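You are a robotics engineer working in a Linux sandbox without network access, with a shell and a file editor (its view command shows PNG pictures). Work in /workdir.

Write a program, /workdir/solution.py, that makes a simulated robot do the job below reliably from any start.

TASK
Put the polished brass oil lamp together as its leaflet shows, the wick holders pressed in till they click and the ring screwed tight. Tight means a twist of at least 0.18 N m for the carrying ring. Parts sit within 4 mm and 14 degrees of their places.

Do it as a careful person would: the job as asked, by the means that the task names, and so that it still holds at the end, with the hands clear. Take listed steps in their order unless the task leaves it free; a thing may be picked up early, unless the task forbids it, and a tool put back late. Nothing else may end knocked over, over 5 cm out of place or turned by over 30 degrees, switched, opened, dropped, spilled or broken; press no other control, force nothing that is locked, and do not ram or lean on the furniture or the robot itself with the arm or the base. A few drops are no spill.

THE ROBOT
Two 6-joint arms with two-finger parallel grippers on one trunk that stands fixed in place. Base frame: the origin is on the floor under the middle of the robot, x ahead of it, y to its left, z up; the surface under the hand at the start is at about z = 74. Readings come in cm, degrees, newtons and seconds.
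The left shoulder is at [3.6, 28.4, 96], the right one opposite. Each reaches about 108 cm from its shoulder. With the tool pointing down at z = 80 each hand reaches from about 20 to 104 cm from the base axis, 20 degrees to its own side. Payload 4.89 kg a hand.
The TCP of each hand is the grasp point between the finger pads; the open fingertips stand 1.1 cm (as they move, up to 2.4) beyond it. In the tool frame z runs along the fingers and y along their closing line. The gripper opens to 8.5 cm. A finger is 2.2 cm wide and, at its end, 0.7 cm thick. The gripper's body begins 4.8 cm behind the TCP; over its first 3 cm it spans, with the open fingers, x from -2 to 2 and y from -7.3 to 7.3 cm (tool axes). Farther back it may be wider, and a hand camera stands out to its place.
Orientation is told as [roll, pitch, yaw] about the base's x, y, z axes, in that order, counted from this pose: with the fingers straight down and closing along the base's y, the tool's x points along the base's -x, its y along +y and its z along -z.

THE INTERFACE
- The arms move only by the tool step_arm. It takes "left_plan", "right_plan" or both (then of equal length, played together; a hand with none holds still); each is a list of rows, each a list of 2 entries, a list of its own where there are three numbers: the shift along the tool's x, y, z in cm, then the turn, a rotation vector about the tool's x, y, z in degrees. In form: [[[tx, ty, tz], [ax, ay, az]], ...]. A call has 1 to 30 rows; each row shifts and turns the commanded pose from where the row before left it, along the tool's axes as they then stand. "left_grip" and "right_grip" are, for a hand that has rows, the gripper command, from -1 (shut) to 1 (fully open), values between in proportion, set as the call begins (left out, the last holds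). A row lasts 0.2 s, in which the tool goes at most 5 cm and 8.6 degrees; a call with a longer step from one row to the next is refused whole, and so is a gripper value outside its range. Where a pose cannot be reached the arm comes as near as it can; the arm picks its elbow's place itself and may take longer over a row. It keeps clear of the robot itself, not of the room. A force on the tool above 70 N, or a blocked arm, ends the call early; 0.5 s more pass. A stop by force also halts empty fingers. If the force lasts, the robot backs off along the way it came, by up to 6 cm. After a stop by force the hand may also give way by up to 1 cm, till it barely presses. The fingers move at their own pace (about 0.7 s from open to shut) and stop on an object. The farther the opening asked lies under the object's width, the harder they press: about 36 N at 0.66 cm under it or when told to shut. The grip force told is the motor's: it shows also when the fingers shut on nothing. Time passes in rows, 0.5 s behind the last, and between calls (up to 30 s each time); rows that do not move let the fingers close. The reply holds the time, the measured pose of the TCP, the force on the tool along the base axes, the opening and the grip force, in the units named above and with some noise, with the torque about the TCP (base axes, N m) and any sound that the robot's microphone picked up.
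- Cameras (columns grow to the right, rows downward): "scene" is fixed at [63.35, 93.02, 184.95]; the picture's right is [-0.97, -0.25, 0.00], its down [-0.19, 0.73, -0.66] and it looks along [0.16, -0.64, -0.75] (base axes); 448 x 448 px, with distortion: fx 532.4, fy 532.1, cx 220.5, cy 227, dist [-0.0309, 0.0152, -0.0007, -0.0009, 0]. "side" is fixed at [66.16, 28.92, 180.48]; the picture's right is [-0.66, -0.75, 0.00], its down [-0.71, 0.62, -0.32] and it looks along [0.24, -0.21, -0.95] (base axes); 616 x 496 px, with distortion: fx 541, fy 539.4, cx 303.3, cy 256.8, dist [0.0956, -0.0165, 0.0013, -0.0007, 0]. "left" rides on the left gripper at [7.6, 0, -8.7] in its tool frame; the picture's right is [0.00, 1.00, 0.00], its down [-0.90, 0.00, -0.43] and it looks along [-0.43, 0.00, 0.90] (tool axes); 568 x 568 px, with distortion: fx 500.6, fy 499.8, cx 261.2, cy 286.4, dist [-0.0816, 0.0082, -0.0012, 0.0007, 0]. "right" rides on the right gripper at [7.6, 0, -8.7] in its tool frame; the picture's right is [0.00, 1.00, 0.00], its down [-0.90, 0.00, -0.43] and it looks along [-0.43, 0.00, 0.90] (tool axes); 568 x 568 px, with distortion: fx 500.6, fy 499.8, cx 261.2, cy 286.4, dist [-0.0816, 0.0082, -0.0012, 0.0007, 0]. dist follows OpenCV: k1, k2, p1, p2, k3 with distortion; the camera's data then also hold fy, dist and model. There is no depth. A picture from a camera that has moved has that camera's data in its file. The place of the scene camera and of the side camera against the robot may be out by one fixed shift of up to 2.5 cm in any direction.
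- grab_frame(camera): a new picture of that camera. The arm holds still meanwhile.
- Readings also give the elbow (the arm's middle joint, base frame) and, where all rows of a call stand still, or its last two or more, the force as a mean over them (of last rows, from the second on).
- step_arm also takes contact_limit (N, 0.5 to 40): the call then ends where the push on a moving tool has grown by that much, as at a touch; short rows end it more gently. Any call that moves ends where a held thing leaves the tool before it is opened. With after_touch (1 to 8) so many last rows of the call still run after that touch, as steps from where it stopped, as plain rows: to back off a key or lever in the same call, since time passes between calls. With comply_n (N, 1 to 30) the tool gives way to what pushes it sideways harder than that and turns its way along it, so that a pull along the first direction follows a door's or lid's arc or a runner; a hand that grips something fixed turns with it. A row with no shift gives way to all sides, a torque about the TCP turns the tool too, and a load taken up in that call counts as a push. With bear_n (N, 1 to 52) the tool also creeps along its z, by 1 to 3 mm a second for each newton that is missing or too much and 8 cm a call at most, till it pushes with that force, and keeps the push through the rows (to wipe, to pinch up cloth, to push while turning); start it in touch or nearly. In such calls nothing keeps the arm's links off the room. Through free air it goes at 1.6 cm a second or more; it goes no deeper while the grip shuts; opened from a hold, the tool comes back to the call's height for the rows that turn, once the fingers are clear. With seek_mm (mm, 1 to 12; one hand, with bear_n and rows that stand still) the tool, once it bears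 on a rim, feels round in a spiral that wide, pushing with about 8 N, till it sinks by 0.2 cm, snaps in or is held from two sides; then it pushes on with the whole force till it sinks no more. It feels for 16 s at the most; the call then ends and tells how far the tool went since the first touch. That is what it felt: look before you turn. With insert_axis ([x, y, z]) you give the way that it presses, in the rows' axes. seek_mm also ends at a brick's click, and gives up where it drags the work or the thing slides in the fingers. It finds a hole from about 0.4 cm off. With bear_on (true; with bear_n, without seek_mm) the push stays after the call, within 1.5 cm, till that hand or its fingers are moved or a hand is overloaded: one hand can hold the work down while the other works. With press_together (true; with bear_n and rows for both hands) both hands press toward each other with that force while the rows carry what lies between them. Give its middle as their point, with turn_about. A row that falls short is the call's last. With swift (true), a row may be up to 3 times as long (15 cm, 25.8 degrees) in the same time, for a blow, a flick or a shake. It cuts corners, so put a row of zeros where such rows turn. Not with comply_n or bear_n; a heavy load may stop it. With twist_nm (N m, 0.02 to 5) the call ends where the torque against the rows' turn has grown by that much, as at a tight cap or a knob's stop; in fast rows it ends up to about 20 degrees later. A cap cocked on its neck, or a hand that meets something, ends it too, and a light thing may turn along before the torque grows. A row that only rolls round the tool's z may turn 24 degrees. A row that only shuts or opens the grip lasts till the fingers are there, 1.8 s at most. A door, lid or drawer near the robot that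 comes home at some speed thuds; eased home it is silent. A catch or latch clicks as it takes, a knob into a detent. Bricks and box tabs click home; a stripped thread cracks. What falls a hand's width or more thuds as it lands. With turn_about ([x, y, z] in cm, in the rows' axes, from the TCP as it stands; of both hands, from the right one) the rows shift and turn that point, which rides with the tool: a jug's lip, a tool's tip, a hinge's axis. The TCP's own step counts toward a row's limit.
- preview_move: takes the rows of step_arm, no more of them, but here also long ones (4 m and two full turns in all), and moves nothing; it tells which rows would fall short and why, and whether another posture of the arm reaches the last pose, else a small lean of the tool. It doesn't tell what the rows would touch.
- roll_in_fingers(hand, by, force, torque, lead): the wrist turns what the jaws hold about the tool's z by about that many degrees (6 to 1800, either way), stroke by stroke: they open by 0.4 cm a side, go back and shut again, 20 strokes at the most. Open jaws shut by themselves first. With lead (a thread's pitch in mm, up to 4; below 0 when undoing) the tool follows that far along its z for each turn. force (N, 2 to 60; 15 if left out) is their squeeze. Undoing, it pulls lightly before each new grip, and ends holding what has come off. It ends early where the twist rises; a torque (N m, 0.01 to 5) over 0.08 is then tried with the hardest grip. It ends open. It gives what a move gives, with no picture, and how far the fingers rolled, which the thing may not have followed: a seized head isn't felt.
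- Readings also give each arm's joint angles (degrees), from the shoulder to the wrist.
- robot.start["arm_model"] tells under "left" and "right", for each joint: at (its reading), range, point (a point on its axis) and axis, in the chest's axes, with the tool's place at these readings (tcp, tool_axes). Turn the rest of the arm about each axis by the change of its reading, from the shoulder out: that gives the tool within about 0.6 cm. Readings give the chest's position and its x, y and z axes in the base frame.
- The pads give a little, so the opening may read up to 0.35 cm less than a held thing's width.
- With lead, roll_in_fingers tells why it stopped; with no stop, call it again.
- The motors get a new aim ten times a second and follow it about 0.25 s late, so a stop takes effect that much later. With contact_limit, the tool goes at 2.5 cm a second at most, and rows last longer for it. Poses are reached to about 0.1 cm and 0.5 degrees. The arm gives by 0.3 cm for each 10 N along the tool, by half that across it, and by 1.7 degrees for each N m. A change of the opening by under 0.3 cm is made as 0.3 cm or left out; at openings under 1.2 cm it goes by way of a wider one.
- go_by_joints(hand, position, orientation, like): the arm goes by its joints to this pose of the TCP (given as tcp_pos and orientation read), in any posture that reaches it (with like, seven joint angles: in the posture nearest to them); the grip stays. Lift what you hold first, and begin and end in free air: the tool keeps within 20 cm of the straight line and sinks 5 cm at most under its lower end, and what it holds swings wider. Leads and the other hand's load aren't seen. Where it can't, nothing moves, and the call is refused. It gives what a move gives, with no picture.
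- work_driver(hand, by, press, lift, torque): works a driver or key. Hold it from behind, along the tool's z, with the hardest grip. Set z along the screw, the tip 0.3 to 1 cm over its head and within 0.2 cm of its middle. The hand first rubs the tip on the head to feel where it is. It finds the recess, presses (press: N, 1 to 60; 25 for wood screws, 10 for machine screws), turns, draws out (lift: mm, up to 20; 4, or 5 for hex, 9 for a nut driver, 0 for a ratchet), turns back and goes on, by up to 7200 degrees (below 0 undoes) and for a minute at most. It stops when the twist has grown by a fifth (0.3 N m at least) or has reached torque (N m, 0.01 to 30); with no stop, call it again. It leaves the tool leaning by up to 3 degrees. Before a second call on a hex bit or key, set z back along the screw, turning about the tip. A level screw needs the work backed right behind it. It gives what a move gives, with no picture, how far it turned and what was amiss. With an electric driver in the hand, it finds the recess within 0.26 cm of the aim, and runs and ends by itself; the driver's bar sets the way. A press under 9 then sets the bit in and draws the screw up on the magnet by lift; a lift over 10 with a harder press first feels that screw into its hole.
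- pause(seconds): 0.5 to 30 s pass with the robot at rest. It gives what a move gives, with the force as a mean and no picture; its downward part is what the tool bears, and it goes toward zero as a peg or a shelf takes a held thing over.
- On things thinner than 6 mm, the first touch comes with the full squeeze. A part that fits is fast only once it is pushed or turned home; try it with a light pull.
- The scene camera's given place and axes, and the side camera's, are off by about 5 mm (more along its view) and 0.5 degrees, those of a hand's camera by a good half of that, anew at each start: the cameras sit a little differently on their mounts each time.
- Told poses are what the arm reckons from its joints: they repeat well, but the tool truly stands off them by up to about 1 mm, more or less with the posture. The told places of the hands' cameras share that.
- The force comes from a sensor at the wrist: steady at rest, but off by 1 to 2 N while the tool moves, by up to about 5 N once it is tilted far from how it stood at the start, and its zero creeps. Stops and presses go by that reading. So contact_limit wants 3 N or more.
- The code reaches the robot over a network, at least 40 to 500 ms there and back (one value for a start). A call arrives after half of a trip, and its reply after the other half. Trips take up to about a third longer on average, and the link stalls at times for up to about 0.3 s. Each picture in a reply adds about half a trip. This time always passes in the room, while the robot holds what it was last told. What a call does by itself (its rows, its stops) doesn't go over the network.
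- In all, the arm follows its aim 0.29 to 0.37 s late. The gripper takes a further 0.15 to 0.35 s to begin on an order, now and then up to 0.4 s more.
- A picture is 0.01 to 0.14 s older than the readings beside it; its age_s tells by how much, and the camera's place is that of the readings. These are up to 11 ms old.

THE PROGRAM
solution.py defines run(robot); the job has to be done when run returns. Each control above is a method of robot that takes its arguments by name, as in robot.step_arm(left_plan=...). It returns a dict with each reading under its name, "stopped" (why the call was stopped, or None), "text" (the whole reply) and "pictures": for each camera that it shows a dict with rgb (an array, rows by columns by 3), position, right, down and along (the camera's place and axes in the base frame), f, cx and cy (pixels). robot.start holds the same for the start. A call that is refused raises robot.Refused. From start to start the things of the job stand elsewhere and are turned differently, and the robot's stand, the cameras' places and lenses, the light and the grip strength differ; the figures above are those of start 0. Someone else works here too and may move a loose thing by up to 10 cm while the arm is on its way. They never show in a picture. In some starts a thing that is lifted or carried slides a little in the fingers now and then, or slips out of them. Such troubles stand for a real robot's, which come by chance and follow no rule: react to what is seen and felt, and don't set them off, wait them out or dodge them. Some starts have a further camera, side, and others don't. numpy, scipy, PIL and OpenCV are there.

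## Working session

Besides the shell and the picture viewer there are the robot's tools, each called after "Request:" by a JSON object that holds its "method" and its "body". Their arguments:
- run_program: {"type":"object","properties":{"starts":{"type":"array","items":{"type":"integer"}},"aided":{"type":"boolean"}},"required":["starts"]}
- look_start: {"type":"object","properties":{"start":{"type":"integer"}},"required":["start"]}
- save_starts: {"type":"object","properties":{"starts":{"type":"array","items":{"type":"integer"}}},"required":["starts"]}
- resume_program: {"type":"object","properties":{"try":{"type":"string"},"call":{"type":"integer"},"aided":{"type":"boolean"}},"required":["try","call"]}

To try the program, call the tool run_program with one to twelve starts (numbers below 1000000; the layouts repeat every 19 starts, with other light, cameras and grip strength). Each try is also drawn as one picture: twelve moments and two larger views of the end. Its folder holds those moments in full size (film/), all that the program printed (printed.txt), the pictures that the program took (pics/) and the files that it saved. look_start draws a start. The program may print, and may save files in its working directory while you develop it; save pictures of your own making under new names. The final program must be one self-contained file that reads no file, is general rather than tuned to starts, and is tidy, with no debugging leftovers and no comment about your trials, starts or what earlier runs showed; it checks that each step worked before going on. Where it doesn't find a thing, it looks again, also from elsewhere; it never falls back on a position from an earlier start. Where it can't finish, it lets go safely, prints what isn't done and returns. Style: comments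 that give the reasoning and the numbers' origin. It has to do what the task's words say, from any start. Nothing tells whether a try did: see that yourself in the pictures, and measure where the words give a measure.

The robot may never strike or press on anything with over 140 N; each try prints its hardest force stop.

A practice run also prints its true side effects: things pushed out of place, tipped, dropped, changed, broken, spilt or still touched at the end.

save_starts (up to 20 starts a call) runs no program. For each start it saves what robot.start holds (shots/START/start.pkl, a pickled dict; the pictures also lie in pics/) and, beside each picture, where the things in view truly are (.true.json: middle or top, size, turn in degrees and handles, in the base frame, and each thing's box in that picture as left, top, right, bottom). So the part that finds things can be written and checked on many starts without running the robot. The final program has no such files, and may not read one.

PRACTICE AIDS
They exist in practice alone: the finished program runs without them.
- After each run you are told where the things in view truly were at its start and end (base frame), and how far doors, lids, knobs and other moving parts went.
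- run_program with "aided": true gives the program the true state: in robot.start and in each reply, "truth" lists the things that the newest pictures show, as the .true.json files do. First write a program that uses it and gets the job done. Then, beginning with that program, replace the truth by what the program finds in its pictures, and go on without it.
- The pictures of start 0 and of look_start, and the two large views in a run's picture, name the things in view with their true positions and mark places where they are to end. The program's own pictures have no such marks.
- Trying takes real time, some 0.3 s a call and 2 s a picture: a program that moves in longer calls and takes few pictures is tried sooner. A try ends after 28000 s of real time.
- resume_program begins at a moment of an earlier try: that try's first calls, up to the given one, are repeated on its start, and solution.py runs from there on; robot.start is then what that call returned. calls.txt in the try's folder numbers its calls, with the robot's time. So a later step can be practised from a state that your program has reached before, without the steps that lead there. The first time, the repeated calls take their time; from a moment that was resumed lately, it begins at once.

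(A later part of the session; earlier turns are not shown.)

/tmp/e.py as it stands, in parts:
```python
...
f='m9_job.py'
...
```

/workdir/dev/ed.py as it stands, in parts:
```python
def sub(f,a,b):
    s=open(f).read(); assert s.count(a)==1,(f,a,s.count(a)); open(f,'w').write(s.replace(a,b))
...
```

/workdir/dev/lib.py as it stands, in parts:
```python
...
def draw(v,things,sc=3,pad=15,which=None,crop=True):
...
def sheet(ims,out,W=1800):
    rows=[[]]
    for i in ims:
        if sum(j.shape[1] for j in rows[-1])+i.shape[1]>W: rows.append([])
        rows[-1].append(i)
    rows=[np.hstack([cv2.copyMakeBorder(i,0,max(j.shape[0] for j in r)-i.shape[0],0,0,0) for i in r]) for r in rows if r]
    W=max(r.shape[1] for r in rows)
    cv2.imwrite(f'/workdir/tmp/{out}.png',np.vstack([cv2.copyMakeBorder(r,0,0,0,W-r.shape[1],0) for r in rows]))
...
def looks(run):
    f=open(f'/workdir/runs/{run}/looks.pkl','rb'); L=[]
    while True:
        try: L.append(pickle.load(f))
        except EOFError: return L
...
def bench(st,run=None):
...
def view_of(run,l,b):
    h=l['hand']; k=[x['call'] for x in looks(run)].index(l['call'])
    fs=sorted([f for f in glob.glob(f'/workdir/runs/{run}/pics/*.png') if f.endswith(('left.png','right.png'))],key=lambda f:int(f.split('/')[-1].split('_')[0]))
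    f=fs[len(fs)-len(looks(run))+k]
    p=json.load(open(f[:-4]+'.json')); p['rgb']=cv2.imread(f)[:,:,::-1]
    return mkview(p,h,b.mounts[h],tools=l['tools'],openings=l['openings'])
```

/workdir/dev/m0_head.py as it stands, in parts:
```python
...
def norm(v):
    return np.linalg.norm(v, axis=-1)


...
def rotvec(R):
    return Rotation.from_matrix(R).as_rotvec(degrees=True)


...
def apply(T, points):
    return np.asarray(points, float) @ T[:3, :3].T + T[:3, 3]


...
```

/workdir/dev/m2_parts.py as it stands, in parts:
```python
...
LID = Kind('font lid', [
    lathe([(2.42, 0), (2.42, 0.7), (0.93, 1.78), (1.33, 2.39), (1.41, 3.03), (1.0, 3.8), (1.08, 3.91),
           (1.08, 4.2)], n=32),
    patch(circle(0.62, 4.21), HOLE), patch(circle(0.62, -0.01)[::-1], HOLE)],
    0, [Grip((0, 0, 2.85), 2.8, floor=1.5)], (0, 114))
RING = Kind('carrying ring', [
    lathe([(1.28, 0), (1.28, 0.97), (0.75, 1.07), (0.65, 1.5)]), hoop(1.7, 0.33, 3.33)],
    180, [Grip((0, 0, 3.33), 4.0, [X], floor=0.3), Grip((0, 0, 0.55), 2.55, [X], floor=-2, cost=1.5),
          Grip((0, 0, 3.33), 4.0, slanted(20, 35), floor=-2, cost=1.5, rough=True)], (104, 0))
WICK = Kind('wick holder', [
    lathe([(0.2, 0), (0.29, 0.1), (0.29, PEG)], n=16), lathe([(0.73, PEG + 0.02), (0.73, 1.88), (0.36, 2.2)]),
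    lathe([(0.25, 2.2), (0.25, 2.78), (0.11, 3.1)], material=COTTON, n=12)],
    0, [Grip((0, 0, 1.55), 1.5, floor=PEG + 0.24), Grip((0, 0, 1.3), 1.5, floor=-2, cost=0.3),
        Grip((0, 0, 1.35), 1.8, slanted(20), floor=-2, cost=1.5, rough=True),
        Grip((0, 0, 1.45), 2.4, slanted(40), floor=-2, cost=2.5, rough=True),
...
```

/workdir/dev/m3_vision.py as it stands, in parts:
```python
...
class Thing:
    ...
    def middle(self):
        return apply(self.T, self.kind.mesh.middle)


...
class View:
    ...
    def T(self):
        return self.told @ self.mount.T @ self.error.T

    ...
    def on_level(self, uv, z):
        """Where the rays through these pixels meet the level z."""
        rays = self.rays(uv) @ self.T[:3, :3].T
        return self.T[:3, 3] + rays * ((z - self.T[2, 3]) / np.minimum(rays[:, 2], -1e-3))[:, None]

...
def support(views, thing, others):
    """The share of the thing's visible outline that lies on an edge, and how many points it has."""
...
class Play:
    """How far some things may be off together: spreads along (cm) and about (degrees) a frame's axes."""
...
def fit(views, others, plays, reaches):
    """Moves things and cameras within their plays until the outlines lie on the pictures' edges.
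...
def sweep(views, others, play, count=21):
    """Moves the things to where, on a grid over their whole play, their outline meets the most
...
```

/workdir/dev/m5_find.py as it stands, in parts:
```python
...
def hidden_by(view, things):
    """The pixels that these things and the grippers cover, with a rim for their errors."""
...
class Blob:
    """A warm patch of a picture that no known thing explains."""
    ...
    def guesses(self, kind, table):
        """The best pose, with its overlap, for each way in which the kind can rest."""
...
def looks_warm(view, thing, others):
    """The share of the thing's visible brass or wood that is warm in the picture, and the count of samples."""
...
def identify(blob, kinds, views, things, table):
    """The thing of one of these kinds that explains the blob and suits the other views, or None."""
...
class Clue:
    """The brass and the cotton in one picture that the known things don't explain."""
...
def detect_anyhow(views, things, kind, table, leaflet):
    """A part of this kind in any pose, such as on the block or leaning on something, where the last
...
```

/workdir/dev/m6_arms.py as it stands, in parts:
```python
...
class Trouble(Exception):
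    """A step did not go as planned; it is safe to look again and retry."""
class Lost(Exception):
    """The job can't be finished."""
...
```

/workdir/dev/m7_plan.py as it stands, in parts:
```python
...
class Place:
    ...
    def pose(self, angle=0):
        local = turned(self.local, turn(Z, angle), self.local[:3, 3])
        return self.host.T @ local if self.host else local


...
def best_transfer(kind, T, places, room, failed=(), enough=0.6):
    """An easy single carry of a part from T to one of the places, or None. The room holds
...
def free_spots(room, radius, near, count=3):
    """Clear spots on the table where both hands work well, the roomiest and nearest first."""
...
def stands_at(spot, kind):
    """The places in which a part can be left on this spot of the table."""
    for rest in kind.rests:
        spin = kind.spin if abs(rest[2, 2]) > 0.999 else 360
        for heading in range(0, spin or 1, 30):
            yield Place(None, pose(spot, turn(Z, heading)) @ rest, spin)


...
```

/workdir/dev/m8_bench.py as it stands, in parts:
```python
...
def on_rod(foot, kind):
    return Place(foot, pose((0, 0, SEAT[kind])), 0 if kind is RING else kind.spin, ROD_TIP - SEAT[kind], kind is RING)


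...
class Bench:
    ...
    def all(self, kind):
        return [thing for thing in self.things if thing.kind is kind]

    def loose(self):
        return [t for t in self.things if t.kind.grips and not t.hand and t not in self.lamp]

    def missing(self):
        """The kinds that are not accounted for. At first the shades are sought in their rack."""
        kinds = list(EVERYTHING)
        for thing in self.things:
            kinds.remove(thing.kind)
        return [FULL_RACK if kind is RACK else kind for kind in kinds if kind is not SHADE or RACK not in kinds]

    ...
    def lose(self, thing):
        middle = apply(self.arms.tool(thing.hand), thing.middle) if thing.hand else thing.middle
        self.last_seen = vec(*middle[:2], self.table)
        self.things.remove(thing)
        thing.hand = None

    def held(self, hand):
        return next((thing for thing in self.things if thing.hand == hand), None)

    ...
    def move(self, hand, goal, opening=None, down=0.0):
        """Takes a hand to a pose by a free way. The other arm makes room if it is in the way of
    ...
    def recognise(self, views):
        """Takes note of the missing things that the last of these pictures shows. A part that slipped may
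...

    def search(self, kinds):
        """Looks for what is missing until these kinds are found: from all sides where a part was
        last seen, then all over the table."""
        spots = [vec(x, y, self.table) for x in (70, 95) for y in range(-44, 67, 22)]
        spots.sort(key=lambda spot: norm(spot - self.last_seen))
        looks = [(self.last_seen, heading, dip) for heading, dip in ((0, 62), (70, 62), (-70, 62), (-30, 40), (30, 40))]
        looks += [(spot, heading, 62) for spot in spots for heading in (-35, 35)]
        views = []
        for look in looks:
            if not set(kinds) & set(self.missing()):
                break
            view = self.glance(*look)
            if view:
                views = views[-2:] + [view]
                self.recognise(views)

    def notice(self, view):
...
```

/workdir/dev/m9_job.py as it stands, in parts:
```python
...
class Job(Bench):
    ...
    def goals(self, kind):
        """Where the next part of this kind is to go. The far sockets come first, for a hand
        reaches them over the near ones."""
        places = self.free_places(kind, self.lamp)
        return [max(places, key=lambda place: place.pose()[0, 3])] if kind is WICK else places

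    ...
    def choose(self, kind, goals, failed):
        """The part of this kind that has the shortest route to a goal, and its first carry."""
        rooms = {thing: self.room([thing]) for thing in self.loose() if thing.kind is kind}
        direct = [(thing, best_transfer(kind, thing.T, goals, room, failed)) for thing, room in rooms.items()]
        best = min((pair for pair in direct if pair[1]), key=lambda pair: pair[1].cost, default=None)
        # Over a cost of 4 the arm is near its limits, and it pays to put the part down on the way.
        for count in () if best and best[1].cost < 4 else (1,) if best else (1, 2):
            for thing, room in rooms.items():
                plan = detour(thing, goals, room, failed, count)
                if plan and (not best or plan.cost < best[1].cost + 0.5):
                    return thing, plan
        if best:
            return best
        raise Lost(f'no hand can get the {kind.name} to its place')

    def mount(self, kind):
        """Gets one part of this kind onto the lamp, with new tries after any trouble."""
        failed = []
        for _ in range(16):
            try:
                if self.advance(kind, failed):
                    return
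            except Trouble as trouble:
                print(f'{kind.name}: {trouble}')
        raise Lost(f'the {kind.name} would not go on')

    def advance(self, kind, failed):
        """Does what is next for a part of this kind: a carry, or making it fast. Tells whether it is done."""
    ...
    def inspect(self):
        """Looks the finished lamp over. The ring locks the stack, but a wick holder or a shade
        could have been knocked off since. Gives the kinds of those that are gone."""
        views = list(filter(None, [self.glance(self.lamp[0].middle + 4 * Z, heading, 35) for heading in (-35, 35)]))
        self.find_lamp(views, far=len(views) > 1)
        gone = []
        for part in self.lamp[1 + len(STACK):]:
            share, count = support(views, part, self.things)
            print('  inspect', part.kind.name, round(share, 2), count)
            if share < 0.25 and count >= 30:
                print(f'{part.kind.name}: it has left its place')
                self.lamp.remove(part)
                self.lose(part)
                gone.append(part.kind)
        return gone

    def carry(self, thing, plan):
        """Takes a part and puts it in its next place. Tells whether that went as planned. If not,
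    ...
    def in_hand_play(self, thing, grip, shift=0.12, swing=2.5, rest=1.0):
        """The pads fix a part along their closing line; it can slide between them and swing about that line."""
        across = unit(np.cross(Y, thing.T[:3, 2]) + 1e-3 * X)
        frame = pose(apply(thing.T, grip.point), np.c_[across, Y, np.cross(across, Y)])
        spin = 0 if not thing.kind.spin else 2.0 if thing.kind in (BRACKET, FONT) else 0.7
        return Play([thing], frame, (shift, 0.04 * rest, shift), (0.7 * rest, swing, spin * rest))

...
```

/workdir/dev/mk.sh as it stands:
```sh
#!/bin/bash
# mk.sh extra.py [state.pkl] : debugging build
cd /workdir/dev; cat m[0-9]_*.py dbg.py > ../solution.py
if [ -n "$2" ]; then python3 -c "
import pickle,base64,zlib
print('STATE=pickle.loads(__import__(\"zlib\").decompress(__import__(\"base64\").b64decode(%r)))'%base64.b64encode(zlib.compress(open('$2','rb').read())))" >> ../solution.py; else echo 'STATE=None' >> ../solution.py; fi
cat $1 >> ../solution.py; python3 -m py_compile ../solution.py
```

```bash
cd /workdir/dev; cat t_140.py; cat dbg.py; cat e5.py; tail -30 ../runs/025_start140/log.txt | cut -c1-220; ls ../runs/025_start140
```

```text
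from lib import *
run='025_start140'; LL=looks(run); ims=[]
for l in LL[-4:]:
    b=bench(l); v=view_of(run,l,b); ims.append(draw(v,b.things,1,crop=False)[60:500,60:500])
sheet(ims,'a')
import pickle, os, time as _t, builtins
np.set_printoptions(precision=2,suppress=True,linewidth=220,legacy='1.25')
class DBG:
    n=0; looks=[]
    @staticmethod
    def desc(T):
        h=heading_of(T[:3,1])-90; z=turn(Z,-h)@T[:3,2]
        return f'h{wrap(h):.0f} l{np.degrees(np.arctan2(z[0],-z[2])):.0f}'
    @staticmethod
    def state(b):
        pl=lambda p:p and p.host in b.things and (b.things.index(p.host),p.local,p.spin,p.depth,p.screwed)
        return dict(things=[(t.kind.name,t.T,t.hand,pl(t.place)) for t in b.things],lamp=[b.things.index(t) for t in b.lamp if t in b.things],mounts={h:m.T for h,m in b.mounts.items()},gains={h:m.gains for h,m in b.mounts.items()},table=b.table,call=DBG.n)
    @staticmethod
    def save(name):
        pickle.dump(dict(DBG.state(DBG.b),leaflet=DBG.b.leaflet),open(f'state_{DBG.n}.pkl','wb')); print(f'  == state {name} at call {DBG.n}')
    @staticmethod
    def load(b,st):
        KN={k.name:k for k in (FOOT,*STACK,WICK,SHADE,BLOCK,RACK)}
        b.things=[]
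        for name,T,hand,extra in st['things']:
            T=np.array(T); t=Thing(KN[name],pose(T[:3,3],turn(rotvec(T[:3,:3])))); t.hand=hand; b.things.append(t)
        for t,(name,T,hand,p) in zip(b.things,st['things']):
            if p: t.place=Place(b.things[p[0]],*p[1:])
        b.lamp=[b.things[i] for i in st['lamp']]; b.table=st['table']; b.leaflet=np.array(st.get('leaflet',np.zeros((0,3)))); DBG.n=st['call']
        for t in b.lamp:
            if t.kind is RING: t.T[:3,3]=t.place.pose()[:3,3]
        for h in HANDS: b.mounts[h].T=np.array(st['mounts'][h]); b.mounts[h].gains=st.get('gains',{}).get(h,1.0)
    @staticmethod
    def attach(b):
        DBG.b=b; DBG.n=0; call=b.arms.call; look=b.look; log=open('log.txt','w'); lk=open('looks.pkl','wb')
        def call2(control,**a):
            try: r=call(control,**a)
            except Trouble as e: builtins.print('REFUSED',e,file=log,flush=True); raise
            DBG.n+=1
            if control!='grab_frame':
                h='left' if 'left_plan' in a or a.get('hand')=='left' else 'right'
                extra=[l for l in r['text'].splitlines() if not l.startswith(('left_','right_','time','chest','stopped','left joints','right joints'))]
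                st=(r['stopped'] or '').replace('the force on the tool changed by as much as was asked; the commanded pose now lies on the row\'s line, as far along as the tool got','TOUCH')
                builtins.print(DBG.n,r['time'],h[0].upper(),len(a.get(h+'_plan',[])),{k.replace(h+'_',''):(round(v,2) if isinstance(v,float) else v) for k,v in a.items() if not k.endswith('plan')} or '',r[h+'_tcp_pos'],DBG.desc(b.arms.tool(h)),'F',r.get(h+'_mean force',r[h+'_force']),r[h+'_moment'],r[h+'_opening'],st[:200],extra or '',file=log,flush=True)
            else:
                out=[]; tools={h:b.arms.tool(h) for h in HANDS}; DBG.truth=r.get('truth')
                tr=r.get('truth') or []
                for q in (tr['things'] if isinstance(tr,dict) else tr) if b.things else []:
                    mine=[(apply(t.at(tools),t.kind.mesh.middle)-q['centre'],t) for t in b.things if t.kind.name==q['name']]
                    if mine:
                        d,t=min(mine,key=lambda m:norm(m[0])); dt=angle_between(t.at(tools)[:3,2],Z)-q['tilt']
                        if t.hand or norm(d)>.35 or abs(dt)>5: out.append(f"{'HELD' if t.hand else 'OFF'} {q['name']} {d} tilt {dt:+.0f}"+('' if norm(d)<.35 else f" true {q['centre']} t{q['tilt']} y{q['yaw']}"))
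                    elif 'leaflet' not in q['name']: out.append(f"UNKNOWN {q['name']} {q['centre']} t{q['tilt']} y{q['yaw']}")
                new=[o for o in out if o not in DBG.looks]; DBG.looks+=new
                builtins.print(DBG.n,'picture',a['camera'],*new,file=log,flush=True)
            return r
        def look2(hand):
            v=look(hand)
            pickle.dump(dict(DBG.state(b),hand=hand,tools=v.tools,openings={h:b.arms.opening(h) for h in HANDS},truth=DBG.truth),lk); lk.flush()
            return v
        b.arms.call=call2; b.look=look2
        def p2(*a,**k):
            if not str(a[0]).startswith('  '): builtins.print(DBG.n,*a)
            builtins.print('#',*a,file=log,flush=True)
        globals()['print']=p2


_Job=Job
class Job(_Job):
    def __init__(s,robot):
        super().__init__(robot); DBG.attach(s); s.skip=[]
    def survey(s):
        if STATE and s.arms.reply['time']>1: DBG.load(s,STATE); s.skip=[t.kind for t in s.lamp[1:]]
        else: super().survey(); DBG.save('survey')
    def make_ready(s):
        if not s.skip: super().make_ready()
    def mount(s,kind):
        if kind in s.skip: s.skip.remove(kind); return
        super().mount(kind); DBG.save(kind.name)
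        if len(s.lamp)==13: print('all on, t =',s.arms.reply['time'])
    def carry(s,t,plan):
        print('  CARRY',t.kind.name,plan.hand,'grip',t.kind.grips.index(plan.grip),DBG.desc(t.T@inverse(plan.held)),'>',DBG.desc(plan.place.pose(plan.angle)@inverse(plan.held)),round(plan.cost,1),t.middle,plan.place.pose()[:3,3])
        return super().carry(t,plan)
183 368.4 L 20  [78.59, 31.36, 99.29] h-70 l2 F [-0.3, -0.2, 0.6] [0.06, -0.05, -0.01] 8.53  
184 picture left
#   seated font lid [-0. -0. -0.] 0.29 7
185 372.8 L 7  [65.85, 31.25, 93.73] h-30 l24 F [-0.4, -0.8, 1.2] [0.15, 0.0, 0.03] 8.53  
186 picture left
#   seated font lid [-0. -0.  0.] 0.13 68
187 378.6 L 9  [65.82, 12.65, 93.55] h30 l24 F [-0.9, 0.3, -0.7] [0.0, -0.15, -0.04] 8.53  
188 picture left
#   seated font lid [-0. -0.  0.] 0.13 30
#   anyhow font lid [72.06 12.89 75.67] 111.09909030595969
#    Traceback (most recent call last):
  File "solution.py", line 2177, in run
    job.mount(steps[0])
    ~~~~~~~~~^^^^^^^^^^
  File "solution.py", line 2266, in mount
    super().mount(kind); DBG.save(kind.name)
    ~~~~~~~~~~~~~^^^^^^
  File "solution.py", line 1789, in mount
    if self.advance(kind, failed):
       ~~~~~~~~~~~~^^^^^^^^^^^^^^
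  File "solution.py", line 1807, in advance
    thing, plan = self.choose(kind, self.goals(kind), failed)
                  ~~~~~~~~~~~^^^^^^^^^^^^^^^^^^^^^^^^^^^^^^^^
  File "solution.py", line 1782, in choose
    raise Lost(f'no hand can get the {kind.name} to its place')
<run_path>.Lost: no hand can get the font lid to its place

# Stopped: no hand can get the font lid to its place. Not done: font lid, carrying ring, wick holder, wick holder, wick holder, wick holder, lamp shade, lamp shade.
189 400.1 L 17  [47.99, 52.04, 106.05] h0 l0 F [0.2, 0.0, 0.4] [0.01, 0.03, -0.01] 8.53  
190 404.6 R 18  [47.94, -51.97, 106.01] h0 l0 F [-0.5, 0.3, -0.6] [-0.03, -0.05, -0.01] 8.53  
calls.txt
film
film.png
log.txt
looks.pkl
pics
printed.txt
solution.py
state_117.pkl
state_142.pkl
state_38.pkl
state_74.pkl
state_94.pkl
```

```bash
cd /workdir/dev; cat > t_140b.py <<'E'
from lib import *
run='025_start140'; LL=looks(run)
l=LL[-1]; b=bench(l,run)
tr=l['truth']; tr=tr['things'] if isinstance(tr,dict) else tr
for q in tr: print(q['name'],q['centre'],q['tilt'],q['yaw'])
for t in b.things: print('  mine',t.kind.name,t.middle,t.place is not None)
views=[view_of(run,x,b) for x in LL[-5:]]
for t in b.loose(): print(t.kind.name,t.middle,[np.round(support([v],t,b.things),2) for v in views],[np.round(looks_warm(v,t,b.things),2) for v in views])
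E
python3 t_140b.py; grep -n "" ../runs/025_start140/log.txt | sed -n '/state oil font/,$p' | grep -v "^[0-9]*:[0-9]* [0-9.]* [LR]" | cut -c1-200 | head -60
```

```text
baluster [81.1, 10.0, 78.9] 0 -55.0
drip pan [81.1, 10.0, 82.1] 0 -26.0
shade bracket [81.1, 10.0, 83.7] 0 90.0
oil font [81.1, 10.0, 86.2] 0 -91.0
font lid [72.0, 12.8, 75.8] 111 -148.0
lamp shade [85.0, -24.2, 78.6] 0 -90.0
lamp shade [85.0, -29.8, 78.6] 0 -90.0
wick holder [74.6, 13.4, 74.8] 85 -153.0
wick holder [67.9, 4.5, 74.7] 90 127.0
wick holder [74.7, -25.7, 74.7] 90 135.0
wick holder [75.2, 0.4, 74.7] 90 158.0
carrying ring [65.8, -29.2, 74.9] 103 6.0
lamp foot [81.0, 10.0, 83.5] 0 -90.0
oil lamp leaflet [109.4, 9.4, 87.3] 0 -95.0
  mine lamp foot [81.15 10.04 83.49] False
  mine drip pan [81.15 10.04 82.11] True
  mine shade bracket [81.15 10.04 83.71] True
  mine wooden block [ 68.03 -14.01  74.8 ] False
  mine oil font [81.14 10.04 86.22] True
  mine shade rack [ 85.06 -27.04  74.87] False
  mine lamp shade [ 85.07 -29.84  78.68] True
  mine lamp shade [ 85.06 -24.24  78.68] True
  mine wick holder [67.93  4.5  74.78] False
  mine wick holder [70.75 11.74 74.78] False
  mine wick holder [75.24  0.38 74.78] False
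  mine carrying ring [ 65.71 -29.16  74.95] False
  mine wick holder [ 74.72 -25.76  74.78] False
  mine baluster [81.16 10.04 78.91] True
lamp shade [ 85.07 -29.84  78.68] [array([0., 0.]), array([0., 0.]), array([0., 0.]), array([0., 0.]), array([0., 0.])] [array([0., 0.]), array([0., 0.]), array([0., 0.]), array([0., 0.]), array([0., 0.])]
lamp shade [ 85.06 -24.24  78.68] [array([0., 0.]), array([0., 0.]), array([0., 0.]), array([0., 0.]), array([0., 0.])] [array([0., 0.]), array([0., 0.]), array([0., 0.]), array([0., 0.]), array([0., 0.])]
wick holder [67.93  4.5  74.78] [array([0., 0.]), array([0., 0.]), array([0., 0.]), array([0., 0.]), array([ 1., 26.])] [array([0., 0.]), array([0., 0.]), array([0., 0.]), array([0., 0.]), array([ 1., 49.])]
wick holder [70.75 11.74 74.78] [array([ 0.11, 47.  ]), array([ 0.08, 49.  ]), array([ 0.19, 31.  ]), array([ 0., 39.]), array([ 0.02, 58.  ])] [array([  0.53, 104.  ]), array([  0.93, 102.  ]), array([  0.86, 104.  ]), array([  0.51, 105.  ]), array([  0.43, 101.  ])]
wick holder [75.24  0.38 74.78] [array([0., 0.]), array([0., 0.]), array([ 0.92, 13.  ]), array([1., 9.]), array([0., 0.])] [array([0., 0.]), array([0., 0.]), array([ 1., 15.]), array([ 1., 36.]), array([0., 0.])]
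carrying ring [ 65.71 -29.16  74.95] [array([0., 0.]), array([0., 0.]), array([0., 0.]), array([0., 0.]), array([0., 0.])] [array([0., 0.]), array([0., 0.]), array([0., 0.]), array([0., 0.]), array([0., 0.])]
wick holder [ 74.72 -25.76  74.78] [array([0., 0.]), array([0., 0.]), array([0., 0.]), array([0., 0.]), array([0., 0.])] [array([0., 0.]), array([0., 0.]), array([0., 0.]), array([0., 0.]), array([0., 0.])]
184:#   == state oil font at call 142
185:#   CARRY font lid left grip 0 h14 l0 > h-15 l0 0.7 [69.42 38.75 76.16] [81.13 10.04 88.01]
188:145 picture left
189:#   seen font lid [ 0.01 -0.02  0.  ] [  0.89 183.  ]
192:#   down None [0.04 0.01 0.02]
196:# font lid: stopped in row 5 (left hand): the held thing left the tool; the commanded pose is now the measured one
205:159 picture left UNKNOWN font lid [69.3, 38.9, 76.1] t0 y-96.0
206:#   seated font lid [-0. -0.  0.] 0.0 0
207:#   detected font lid [69.33 38.94 76.16] [0.97]
209:161 picture left
210:#   seated font lid [-0. -0.  0.] 0.0 0
211:#   detected font lid [69.33 38.94 76.16] [0.95 0.99]
212:#   CARRY font lid left grip 0 h16 l-8 > h-15 l-8 0.7 [69.33 38.94 76.16] [81.13 10.04 88.01]
215:164 picture left
216:#   seen font lid [-0.01 -0.04  0.  ] [  1. 177.]
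219:#   down None [ 0.04  0.06 -0.03]
223:170 picture left HELD font lid [-0.01  0.07  0.01] tilt +0
224:#   held 2.76 [0.01 0.07 0.04] [ 0.07 -2.02 -0.  ] (0.824390243902439, 205)
226:# font lid: stopped in row 9 (left hand): the held thing left the tool; the commanded pose is now the measured one
235:180 picture left UNKNOWN font lid [72.0, 12.8, 75.8] t111 y-148.0 OFF wick holder [-3.85 -1.66 -0.02] tilt +5 true [74.6, 13.4, 74.8] t85 y-153.0
236:#   seated font lid [-0. -0.  0.] 0.0 0
238:182 picture left
239:#   seated font lid [-0. -0.  0.] 0.26 46
241:184 picture left
242:#   seated font lid [-0. -0. -0.] 0.29 7
244:186 picture left
245:#   seated font lid [-0. -0.  0.] 0.13 68
247:188 picture left
248:#   seated font lid [-0. -0.  0.] 0.13 30
249:#   anyhow font lid [72.06 12.89 75.67] 111.09909030595969
250:#    Traceback (most recent call last):
251:  File "solution.py", line 2177, in run
252:    job.mount(steps[0])
253:    ~~~~~~~~~^^^^^^^^^^
254:  File "solution.py", line 2266, in mount
255:    super().mount(kind); DBG.save(kind.name)
256:    ~~~~~~~~~~~~~^^^^^^
257:  File "solution.py", line 1789, in mount
258:    if self.advance(kind, failed):
259:       ~~~~~~~~~~~~^^^^^^^^^^^^^^
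260:  File "solution.py", line 1807, in advance
261:    thing, plan = self.choose(kind, self.goals(kind), failed)
262:                  ~~~~~~~~~~~^^^^^^^^^^^^^^^^^^^^^^^^^^^^^^^^
263:  File "solution.py", line 1782, in choose
264:    raise Lost(f'no hand can get the {kind.name} to its place')
265:<run_path>.Lost: no hand can get the font lid to its place
266:
267:# Stopped: no hand can get the font lid to its place. Not done: font lid, carrying ring, wick holder, wick holder, wick holder, wick holder, lamp shade, lamp shade.
```

```bash
cd /workdir/dev; cat > t_140b.py <<'E'
from lib import *
run='025_start140'; LL=looks(run)
l=LL[-1]; b=bench(l,run)
views=[view_of(run,x,b) for x in LL[-5:]]
stale=[t for t in b.loose() if t.kind is WICK and abs(t.middle[1]-11.7)<1][0]
b.things.remove(stale)
for k in range(1,6):
    t0=_time.time(); b.recognise(views[:k][-3:]); print(k,[m.name for m in b.missing()],round(_time.time()-t0,1))
pickle.dump([(t.kind.name,t.T) for t in b.things],open('/workdir/tmp/t140.pkl','wb'))
sheet([draw(v,b.things,2,which=[t for t in b.loose() if norm(t.middle-(73,13,75))<4],pad=60) for v in views],'a')
t0=_time.time()
try:
    t,p=b.choose(LID,b.goals(LID),[]); print(p.cost,p.hand,p.place.pose()[:3,3])
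except Lost as e: print(e)
print(_time.time()-t0)
E
python3 t_140b.py
```

```text
Traceback (most recent call last):
  File "/workdir/dev/t_140b.py", line 8, in <module>
    t0=_time.time(); b.recognise(views[:k][-3:]); print(k,[m.name for m in b.missing()],round(_time.time()-t0,1))
       ^^^^^
NameError: name '_time' is not defined
```

```bash
cd /workdir/dev; sed -i 's/^from lib import \*/from lib import *\nimport time as _time/' t_140b.py; python3 t_140b.py
```

```text
  seated font lid [-0. -0.  0.] 0.0 0
  seated wick holder [-0. -0.  0.] 0.0 0
  seated wick holder [-0. -0.  0.] 0.0 0
  seated wick holder [ 0. -0.  0.] 0.06 33
  seated wick holder [0. 0. 0.] 0.0 16
1 ['font lid', 'wick holder'] 0.8
  seated font lid [-0. -0.  0.] 0.26 46
  seated wick holder [-0. -0.  0.] 0.03 39
  seated wick holder [-0.01 -0.01 -0.01] 0.33 18
  seated wick holder [-0. -0.  0.] 0.06 33
  seated wick holder [-0.   -0.01 -0.13] 0.19 32
  detected font lid [72.09 12.92 75.89] [0.89 0.78]
2 ['wick holder'] 1.7
  seated wick holder [-0. -0.  0.] 0.0 0
  seated wick holder [-0. -0.  0.] 0.0 0
  seated wick holder [ 0. -0.  0.] 0.06 32
  seated wick holder [ 0.   0.  -0.1] 0.36 25
3 ['wick holder'] 1.0
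  seated wick holder [-0. -0.  0.] 0.43 7
  seated wick holder [-0. -0.  0.] 0.0 0
  seated wick holder [ 0.    0.   -0.06] 0.16 31
  seated wick holder [-0.  -0.  -0.1] 0.26 19
4 ['wick holder'] 1.0
  seated wick holder [-0. -0.  0.] 0.0 0
  seated wick holder [-0. -0.  0.] 0.0 0
  seated wick holder [ 0. -0.  0.] 0.11 35
  seated wick holder [-0. -0.  0.] 0.05 43
5 ['wick holder'] 0.6
1.5014672715926216 right [81.13 10.04 88.01]
0.39883971214294434
```

View /workdir/tmp/a.png

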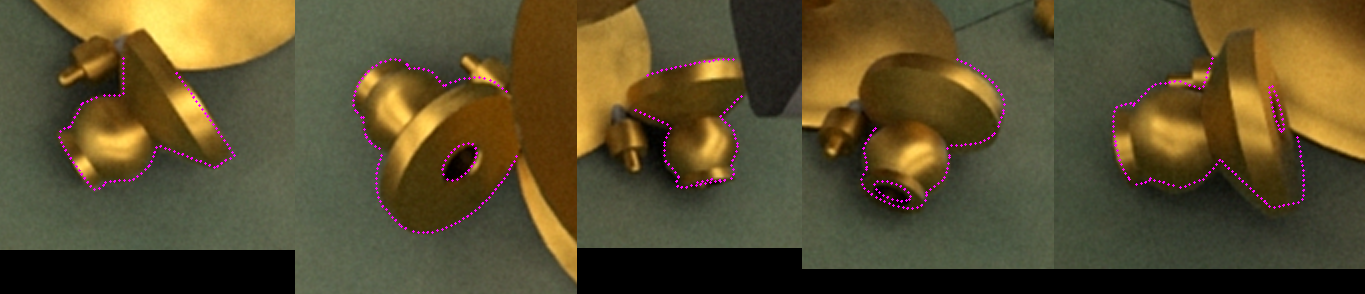

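```bash
cd /workdir/dev; cat > t_140c.py <<'E'
from lib import *
import time as _time
run='025_start140'; LL=looks(run)
l=LL[-1]; b=bench(l,run)
views=[view_of(run,x,b) for x in LL[-5:]]
stale=[t for t in b.loose() if t.kind is WICK and abs(t.middle[1]-11.7)<1][0]
b.things.remove(stale)
b.recognise(views[:2])
for v in views:
    free = ~hidden_by(v, b.things)
    count, labels, stats, _ = cv2.connectedComponentsWithStats((v.warm & free).astype(np.uint8))
    for n in range(1,count):
        if stats[n,4]>30:
            bl=Blob(v,labels==n,free,b.table)
            if norm(bl.place-(74.6,13.4,75))<4:
                area = bl.mask.sum() * (norm(bl.place - v.T[:3, 3]) / v.f[0]) ** 2
                print(stats[n,4],bl.place,round(bl.whole,2),bl.on_table,bl.brass,round(area/len(WICK.mesh.skin),3),[round(s,2) for s,T in bl.guesses(WICK,b.table)], identify(bl,[WICK],[v],b.things,b.table))
    c=Clue(v,b.things); _,_,st,mid=cv2.connectedComponentsWithStats(c.new.astype(np.uint8)); print('  clue',[(s[4],v.on_level(m,b.table+.7)[0]) for s,m in zip(st[1:],mid[1:]) if s[4]>30])
for sel in ([0,1,2],[1,2,3],[0,2,3],[2,3,4],[0,2]):
    t=detect_anyhow([views[i] for i in sel],b.things,WICK,b.table,b.leaflet); print(sel,t and (t.middle,t.T[:3,2]))
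E
python3 t_140c.py | grep -v seated
```

```text
  detected font lid [72.1  12.91 75.89] [0.83 0.79]
317 [74.09 14.09 75.05] 0.39 False True 0.014 [np.float64(0.59)] None
  clue [(np.int32(281), array([74.21, 14.06, 74.75])), (np.int32(1018), array([104.5 ,  12.12,  74.75])), (np.int32(55), array([107.96,  10.  ,  74.75])), (np.int32(67), array([110.51,  10.7 ,  74.75]))]
108 [74.3  14.45 75.05] 0.49 False True 0.004 [np.float64(0.34)] None
  clue [(np.int32(94), array([74.31, 14.51, 74.75]))]
267 [74.15 14.16 75.05] 0.43 False True 0.016 [np.float64(0.68)] None
  clue [(np.int32(246), array([74.17, 14.  , 74.75])), (np.int32(196), array([102.57,   9.97,  74.75])), (np.int32(469), array([102.52,  -4.59,  74.75])), (np.int32(38), array([102.81,  -6.38,  74.75]))]
114 [73.7  14.76 75.05] 0.48 False True 0.005 [np.float64(0.4)] None
  clue [(np.int32(105), array([73.93, 14.53, 74.75])), (np.int32(676), array([106.51,  10.18,  74.75])), (np.int32(82), array([103.33,  -5.24,  74.75])), (np.int32(59), array([116.33,   5.67,  74.75])), (np.int32(121), array([115.07, -14.79,  74.75])), (np.int32(80), array([152.4 ,  -6.11,  74.75]))]
  clue [(np.int32(50), array([151.47,  21.97,  74.75]))]
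[0, 1, 2] None
[1, 2, 3] (array([74.68, 13.39, 74.82]), array([ 0.49, -0.87,  0.04]))
[0, 2, 3] None
[2, 3, 4] None
[0, 2] (array([74.69, 13.39, 74.74]), array([ 0.49, -0.87, -0.05]))
```

```bash
cd /workdir/dev; cat > t_140d.py <<'E'
from lib import *
import time as _time
run='025_start140'; LL=looks(run)
l=LL[-1]; b=bench(l,run)
views=[view_of(run,x,b) for x in LL[-5:]]
stale=[t for t in b.loose() if t.kind is WICK and abs(t.middle[1]-11.7)<1][0]
b.things.remove(stale)
b.recognise(views[:2])
w=detect_anyhow([views[i] for i in (1,2,3)],b.things,WICK,b.table,b.leaflet); b.things.append(w)
def tr(kind):
    t0=_time.time()
    try:
        t,p=b.choose(kind,b.goals(kind),[]); print(kind.name,t.middle,p.cost,p.hand,kind.grips.index(p.grip),p.place.pose()[:3,3])
    except Lost as e: print(e)
    print(_time.time()-t0)
tr(LID)
lid=b.all(LID)[0]; pl=on_rod(b.lamp[0],LID); lid.T=pl.pose(); lid.place=pl; b.lamp.append(lid)
ring=b.all(RING)[0]; pl=on_rod(b.lamp[0],RING); ring.T=pl.pose(50); ring.place=pl; b.lamp.append(ring)
b.things=[t for t in b.things if t.kind is not WICK or t is w]
tr(WICK)
E
python3 t_140d.py | grep -v seated
```

```text
  detected font lid [72.1  12.91 75.89] [0.83 0.79]
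font lid [72.1  12.91 75.89] 2.2136045365715216 right 0 [81.13 10.04 88.01]
0.34232258796691895
wick holder [74.68 13.39 74.82] 5.274433008823022 left 2 [66.66 22.78 74.78]
12.372678995132446
```

```bash
cd /workdir/dev; cp -r /workdir/dev /workdir/tmp/dev_bak_025; cat ed.py; cat > /tmp/p.py <<'E'
import sys; sys.path.insert(0,'/workdir/dev')
from ed import *
sub('m8_bench.py','''    def search(self, kinds):
''','''    def forget_moved(self, view):
        """A part that falls can knock others aside. Gives up those that this picture doesn't show
        where they were, and gives their kinds."""
        moved = []
        for thing in self.loose():
            share, count = support([view], thing, self.things)
            if share < 0.3 and count >= 25 and not thing.place:
                print('  forgot', thing.kind.name, thing.middle, round(share, 2), count)
                self.things.remove(thing)
                moved.append(thing.kind)
        return moved

    def search(self, kinds):
''')
sub('m8_bench.py','''                views = views[-2:] + [view]
                self.recognise(views)
''','''                views, kinds = views[-2:] + [view], kinds + self.forget_moved(view)
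                self.recognise(views)
''')
sub('m9_job.py','''        """The part of this kind that has the shortest route to a goal, and its first carry."""
''','''        """The part of this kind that has the shortest route to a goal, and its first carry; or None."""
''')
sub('m9_job.py','''        if best:
            return best
        raise Lost(f'no hand can get the {kind.name} to its place')
''','''        return best

    def unblock(self, things):
        """A part that hems one of these in, and its carry to a clear spot; or None."""
        for thing, other in itertools.product(things, self.loose()):
            gap = norm(thing.middle - other.middle) - thing.kind.mesh.radius - other.kind.mesh.radius
            if other is not thing and not other.place and gap < 3:
                room = self.room([other])
                spots = free_spots(room, other.kind.mesh.radius, other.middle)
                stands = [stand for spot in spots for stand in stands_at(spot, other.kind)]
                plan = stands and best_transfer(other.kind, other.T, stands, room)
                if plan:
                    return other, plan
        return None
''')
sub('m9_job.py','''        thing, plan = self.choose(kind, self.goals(kind), failed)
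        if not self.carry(thing, plan):
            failed.append(plan)
        return False
''','''        move = self.choose(kind, self.goals(kind), failed) or self.unblock(things)
        if not move:
            # It may have been seen wrongly, so it is sought anew.
            self.lose(things[0])
            raise Trouble('no hand can get it to its place')
        if not self.carry(*move):
            failed.append(move[1])
        return False
''')
sub('m9_job.py','share < 0.25 and count >= 30','share < 0.25 and count >= 20')
E
python3 /tmp/p.py; grep -n "self.search(" m*.py; ./mk.sh e5.py ../runs/025_start140/state_142.pkl; grep -n "" ../runs/025_start140/calls.txt | sed -n '140,146p;174,182p' | cut -c1-150
```

```text
def sub(f,a,b):
    s=open(f).read(); assert s.count(a)==1,(f,a,s.count(a)); open(f,'w').write(s.replace(a,b))
def between(f,a,b,new):
    s=open(f).read(); assert s.count(a)==1,(f,a,s.count(a)); i=s.index(a); j=s.index(b,i) if b else len(s); open(f,'w').write(s[:i]+new+s[j:])
m8_bench.py:340:        self.search(self.missing())
m9_job.py:82:            self.search([kind])
m9_job.py:159:        self.search([thing.kind])
140:140 300.5 s step_arm
141:141 302.5 s step_arm
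142:142 302.6 s grab_frame
143:143 304.7 s step_arm
144:144 308.9 s step_arm
145:145 309.1 s grab_frame
146:146 311.7 s step_arm
174:174 351.8 s step_arm
175:175 352.7 s step_arm
176:176 354.1 s step_arm
177:177 355.3 s step_arm
178:178 357.1 s step_arm
179:179 358.7 s step_arm
180:180 358.9 s grab_frame
181:181 362.1 s step_arm
182:182 362.2 s grab_frame
```

Request:
{"method": "resume_program", "body": {"try": "025_start140", "call": 142, "aided": true}}

```text
start 140: the program ran to its end; ended at 1500 s after 550 calls; force stops 0; side effects: none; picture: runs/026_start140/film.png
truly, at the start (base frame, cm): baluster middle [96.9, 49.1, 76.3], turned -29.0 degrees; drip pan middle [83.6, 36.2, 74.9], turned -9.0 degrees; shade bracket middle [61.2, 33.2, 74.7], turned 92.0 degrees; oil font middle [86.6, -10.2, 75.8], turned -100.0 degrees; font lid middle [69.4, 38.7, 76.1], turned -97.0 degrees; lamp shade middle [85.0, -24.2, 78.6], turned -90.0 degrees; lamp shade middle [85.0, -29.8, 78.6], turned -90.0 degrees; wick holder middle [70.7, 11.7, 74.7], turned -90.0 degrees; wick holder middle [67.9, 4.5, 74.7], turned 127.0 degrees; wick holder middle [74.7, -25.7, 74.7], turned 135.0 degrees; wick holder middle [75.2, 0.4, 74.7], turned 158.0 degrees; carrying ring middle [65.8, -29.2, 74.9], turned 6.0 degrees; lamp foot middle [81.0, 10.0, 83.5], turned -90.0 degrees
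truly, at the end (base frame, cm): baluster middle [81.1, 10.0, 78.9], turned -55.0 degrees; drip pan middle [81.1, 10.0, 82.1], turned -26.0 degrees; shade bracket middle [81.1, 10.0, 83.7], turned 90.0 degrees; oil font middle [81.1, 10.1, 86.2], turned -91.0 degrees; font lid middle [81.1, 10.0, 90.1], turned -27.0 degrees; lamp shade middle [81.2, 17.6, 87.4], turned -90.0 degrees; lamp shade middle [81.1, 2.3, 87.4], turned -90.0 degrees; wick holder middle [77.0, 6.1, 88.5], turned 99.0 degrees; wick holder middle [85.2, 14.0, 88.6], turned 129.0 degrees; wick holder middle [85.0, 6.0, 88.6], turned -121.0 degrees; wick holder middle [77.2, 14.1, 88.5], turned -173.0 degrees; carrying ring middle [81.1, 10.1, 94.9], turned 51.0 degrees
150 font lid: stopped in row 5 (left hand): the held thing left the tool; the commanded pose is now the measured one
171 font lid: stopped in row 9 (left hand): the held thing left the tool; the commanded pose is now the measured one
182 font lid: no hand can get it to its place
250 font lid: it is not seen in the fingers
502 wick holder: stopped in row 12 (right hand): the held thing left the tool; the commanded pose is now the measured one
530 wick holder: it slid too far in the fingers
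600 wick holder: it is not where it was
685 all on, t = 1481.8
```

```bash
cd /workdir/dev; cat > /workdir/dev/show.sh <<'E'
#!/bin/bash
# show.sh run from to : log without plain moves
awk -v a=$2 -v b=$3 '{ if ($1 ~ /^[0-9]+$/) n=$1; if (n>=a && n<=b) print }' /workdir/runs/$1/log.txt | grep -v "^[0-9]* [0-9.]* [LR] .* [0-9.]*  *$" | grep -v "seated wick holder\|^[0-9]* picture [a-z]*$" | cut -c1-${4:-210}
E
chmod +x show.sh; ./show.sh 026_start140 178 300
```

```text
180 picture left UNKNOWN font lid [71.9, 11.5, 75.8] t111 y-51.0 OFF wick holder [-3.15 -0.06  0.08] tilt +0 true [73.9, 11.8, 74.7] t90 y-179.0
#   forgot wick holder [70.75 11.74 74.78] 0.04 47
#   seated font lid [-0. -0.  0.] 0.0 0
182 picture left OFF wick holder [-5.97 -7.3   0.08] tilt +0 true [73.9, 11.8, 74.7] t90 y-179.0
#   seated font lid [-0. -0.  0.] 0.29 49
#   detected font lid [71.94 11.63 75.89] [0.75 0.82]
#   anyhow wick holder [73.96 11.88 74.81] 75.92285510824586
# font lid: no hand can get it to its place
184 picture left OFF wick holder [0.06 0.08 0.11] tilt -14
#   forgot wick holder [73.96 11.88 74.81] 0.12 32
#   seated font lid [ 0.  0. -0.] 0.12 25
#   seated font lid [-0. -0.  0.] 0.06 50
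#   detected font lid [71.85 11.51 75.89] [0.55 0.94]
#   anyhow font lid [71.92 11.6  75.66] 111.57188305521582
#   CARRY font lid left grip 0 h100 l-52 > h-15 l60 2.2 [71.92 11.6  75.66] [81.13 10.04 88.01]
#   seen font lid [ 0.   -0.05  0.  ] [  0.94 116.  ]
#   down None [-0.03 -0.02 -0.04]
250 picture left HELD font lid [ 0.16  0.3  -0.24] tilt +0 true [71.7, 11.2, 80.8] t111 y-38.0 OFF wick holder [-4.57 -5.5  -0.02] tilt +0 true [72.5, 10.0, 74.8] t90 y27.0
#   swept 0 [-1.04  0.    2.43] [  0. -30.  -0.] 0.03 200 0.17 217
# font lid: it is not seen in the fingers
258 539.5 L 30 {'contact_limit': 5} [60.03, 19.99, 79.4] h0 l0 F [0.3, 0.0, -0.9] [0.0, 0.02, 0.0] 2.84 stopped in row 21 (left hand): TOUCH 
263 picture left UNKNOWN font lid [60.8, 19.6, 75.8] t111 y-162.0
#   seated font lid [-0. -0.  0.] 0.0 0
#   detected font lid [60.68 19.76 75.89] [1.]
#   detected wick holder [72.47 10.13 74.78] [0.97]
#   seated font lid [-0. -0.  0.] 0.0 0
#   detected font lid [60.82 19.55 75.89] [0.37 0.89]
#   detected wick holder [72.53 10.04 74.78] [0.87 0.98]
#   seated font lid [-0. -0.  0.] 0.0 0
#   detected font lid [60.83 19.75 75.89] [0.67 0.36 0.9 ]
#   anyhow font lid [60.89 19.69 75.61] 111.08917345417714
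#   CARRY font lid left grip 0 h-12 l-28 > h-15 l83 1.1 [60.89 19.69 75.61] [81.13 10.04 88.01]
#   seen font lid [ 0.03 -0.01  0.  ] [  0.95 201.  ]
#   down None [0.06 0.   0.08]
276 picture left HELD font lid [ 0.1  -0.   -0.15] tilt -0
#   held 2.72 [ 0.07  0.16 -0.13] [-0.04  0.73  0.  ] (0.8051470588235294, 272)
281 picture right HELD font lid [-0.05  0.05 -0.06] tilt +0
#   lined [-0.04  0.01 -0.05] [0.19 0.05 0.02] [array([ 0.5, -0. ,  0.4, -0.1, -0. ,  0. ]), array([-0. , -0.2,  0.5, -0.2,  0.1, -0.1])] [array([  0.89, 264.  ]), array([  0.93, 232.  ]), array([ 0.89, 70.  ])
286 601.2 L 12 {'contact_limit': 6} [79.6, 10.44, 91.05] h-15 l84 F [-2.2, -0.5, 1.8] [0.0, 0.01, 0.04] 2.72 stopped in row 12 (left hand): TOUCH 
#   lowered [-0.01  0.03  0.01] [ 0.5 -0.8  2.3]
#   seated font lid [ 0.01 -0.01  0.04] 0.81 182
#   == state font lid at call 289
#   CARRY carrying ring right grip 0 h-83 l-48 > h30 l56 2.6 [ 65.71 -29.16  74.95] [68.   24.   74.05]
#   seen carrying ring [ 0.08 -0.09  0.  ] [  0.97 252.  ]
#   down None [-0.01 -0.01  0.06]
298 picture right HELD carrying ring [ 0.06 -0.13  0.11] tilt +1
#   held 3.92 [-0.06 -0.16  0.01] [-0.63 -0.24  0.03] (0.967741935483871, 310)
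```

```bash
cd /workdir/dev; ./show.sh 026_start140 490 612 190 | grep -v "press\|eased\|lined"
```

```text
#   CARRY wick holder right grip 0 h120 l-8 > h-1 l82 2.2 [ 82.   -10.    74.78] [77.1  14.08 87.03]
#   seen wick holder [-0.09  0.05  0.  ] [ 0.92 80.  ]
#   down None [ 0.02 -0.04 -0.05]
501 picture right HELD wick holder [-0.01  0.08 -0.  ] tilt +0
#   held 1.48 [ 0.03 -0.   -0.02] [0.35 0.01 0.  ] (0.8217821782178217, 101)
502 1107.2 R 30  [81.38, -9.04, 98.83] h120 l-8 F [0.1, -0.1, -0.4] [-0.01, -0.02, 0.0] 0.0 stopped in row 12 (right hand): the held thing left the tool; the commanded pose is now the measur
# wick holder: stopped in row 12 (right hand): the held thing left the tool; the commanded pose is now the measured one
511 picture right OFF wick holder [ 2.41 17.09 13.79] tilt -90 true [82.6, -11.1, 74.8] t90 y29.0
#   detected wick holder [ 82.55 -11.21  74.78] [0.95]
#   detected wick holder [ 82.55 -11.22  74.78] [0.95 0.95]
#   CARRY wick holder right grip 0 h119 l-8 > h-1 l82 2.9 [ 82.55 -11.22  74.78] [77.1  14.08 87.03]
#   seen wick holder [-0.01  0.17  0.  ] [ 0.91 80.  ]
#   down None [ 0.03  0.02 -0.  ]
522 picture right HELD wick holder [-0.02  0.03  0.03] tilt -0
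#   held 1.48 [0.01 0.01 0.08] [ 0.3   0.05 -0.  ] (0.8383838383838383, 99)
529 picture left HELD wick holder [0.18 0.02 0.23] tilt -3
# wick holder: it slid too far in the fingers
537 picture right HELD wick holder [-0.04 -0.05  0.1 ] tilt -1
539 1186.5 R 11 {'contact_limit': 6} [82.12, -10.4, 76.73] h119 l-5 F [-0.7, 0.1, 0.5] [0.02, -0.13, 0.04] 1.48 stopped in row 11 (right hand): TOUCH 
#   lowered [-0.04 -0.03  0.1 ] [ 0.2 -0.3  0.4]
#   CARRY wick holder right grip 0 h119 l-8 > h-1 l82 3.6 [ 82.55 -11.22  74.78] [77.1  14.15 87.03]
#   seen wick holder [ 0.04 -0.    0.  ] [ 0.95 83.  ]
#   down None [ 0.05  0.06 -0.04]
549 picture right HELD wick holder [0.01 0.1  0.05] tilt -0
#   held 1.48 [-0.02 -0.02  0.01] [ 0.74  0.15 -0.  ] (0.8484848484848485, 99)
554 picture left HELD wick holder [0.03 0.04 0.13] tilt -1
557 1228.4 R 18 {'contact_limit': 6} [75.18, 14.13, 89.88] h-1 l83 F [1.2, 0.9, 0.8] [-0.06, -0.05, -0.03] 1.48 stopped in row 17 (right hand): TOUCH 
#   lowered [-0.05  0.01  0.17] [1.  0.2 1.1]
572 1249.1 R 4  [75.77, 14.13, 90.66] h-1 l80 F [2.57, 0.7, 27.43] [-0.07, -0.44, -0.04] 0.56  ['heard: snap']
#   == state wick holder at call 579
#   CARRY wick holder left grip 2 h-44 l40 > h-10 l40 5.3 [72.53 10.04 74.78] [66.66 22.78 74.78]
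#   seen wick holder [0.08 0.04 0.  ] [ 1. 63.]
#   down None [-0.05 -0.   -0.03]
591 picture left HELD wick holder [-0.08  0.08  0.03] tilt +0
#   swept 0 [-0.24 -0.01  0.72] [-0.04 -8.38 -0.05] 0.66 47 0.84 50
#   held 1.53 [ 0.17 -0.18  0.63] [-7.87  0.08  2.84] (0.84, 50)
594 picture left HELD wick holder [ 0.47 -0.15 -0.2 ] tilt -8 true [67.5, 22.1, 75.5] t98 y77.0
#   lowered [ 0.05 -0.01 -0.16] [-1.1  0.6  4.5]
#   CARRY wick holder left grip 0 h-30 l-8 > h-31 l82 2.0 [68.   22.   74.78] [76.91  6.16 87.03]
600 picture left OFF wick holder [ 0.6  -0.1   0.08] tilt +0 true [67.4, 22.1, 74.7] t90 y77.0
#   seen wick holder [0. 0. 0.] [ 0.18 80.  ]
# wick holder: it is not where it was
603 picture left OFF wick holder [ 9.68 -7.95 13.89] tilt -90 true [67.4, 22.1, 74.7] t90 y77.0
#   detected wick holder [67.28 22.14 74.78] [0.95]
#   detected wick holder [67.28 22.12 74.78] [0.95 1.  ]
#   CARRY wick holder right grip 0 h-12 l-8 > h-1 l82 2.4 [67.28 22.12 74.78] [76.91  6.16 87.03]
#   seen wick holder [ 0.2  -0.05  0.  ] [ 0.99 81.  ]
#   down None [0.03 0.01 0.04]
```

```bash
cd /workdir/dev; cat > t_sw.py <<'E'
from lib import *
run='026_start140'; LL=looks(run)
l=[x for x in LL if x['call']==250][0]; b=bench(l,run); v=view_of(run,l,b)
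t=b.held(l['hand']); T0=t.T; ims=[draw(v,b.things,2,which=[t],pad=60)]
print(support([v],t,b.things))
frame=pose(apply(t.T,LID.grips[0].point))
for cnt in (9,13):
    t.T=T0
    g=sweep([v],b.things,Play([t],frame,(0.5,0,0.5),(24,24,0) if 0 else 0),cnt)
t.T=T0
fit([v],b.things,[Play([t],frame,0.2,12)],(20,14,9,5,3,2)); print(support([v],t,b.things),rotvec(t.T[:3,:3]@T0[:3,:3].T),(t.T-T0)[:3,3])
ims.append(draw(v,b.things,2,which=[t],pad=60))
t.T=T0
import time; t0=time.time()
print(sweep([v],b.things,b.in_hand_play(t,LID.grips[0],0.6,24,0).__class__([t],b.in_hand_play(t,LID.grips[0]).frame,(0.4,0,0.4),(24,24,0)),9),time.time()-t0)
fit([v],b.things,[Play([t],frame,0.2,5)],(5,3,2)); print(support([v],t,b.things),rotvec(t.T[:3,:3]@T0[:3,:3].T),(t.T-T0)[:3,3])
ims.append(draw(v,b.things,2,which=[t],pad=60))
sheet(ims,'a')
E
python3 t_sw.py
```

```text
(np.float64(0.03), 200)
(np.float64(0.7920353982300885), 226) [-8.79 -2.72 10.34] [0.17 0.61 0.09]
0.5536209464119427 0.125108003616333
(np.float64(0.7869565217391304), 230) [-7.25 -1.15 11.81] [0.24 0.65 0.01]
```

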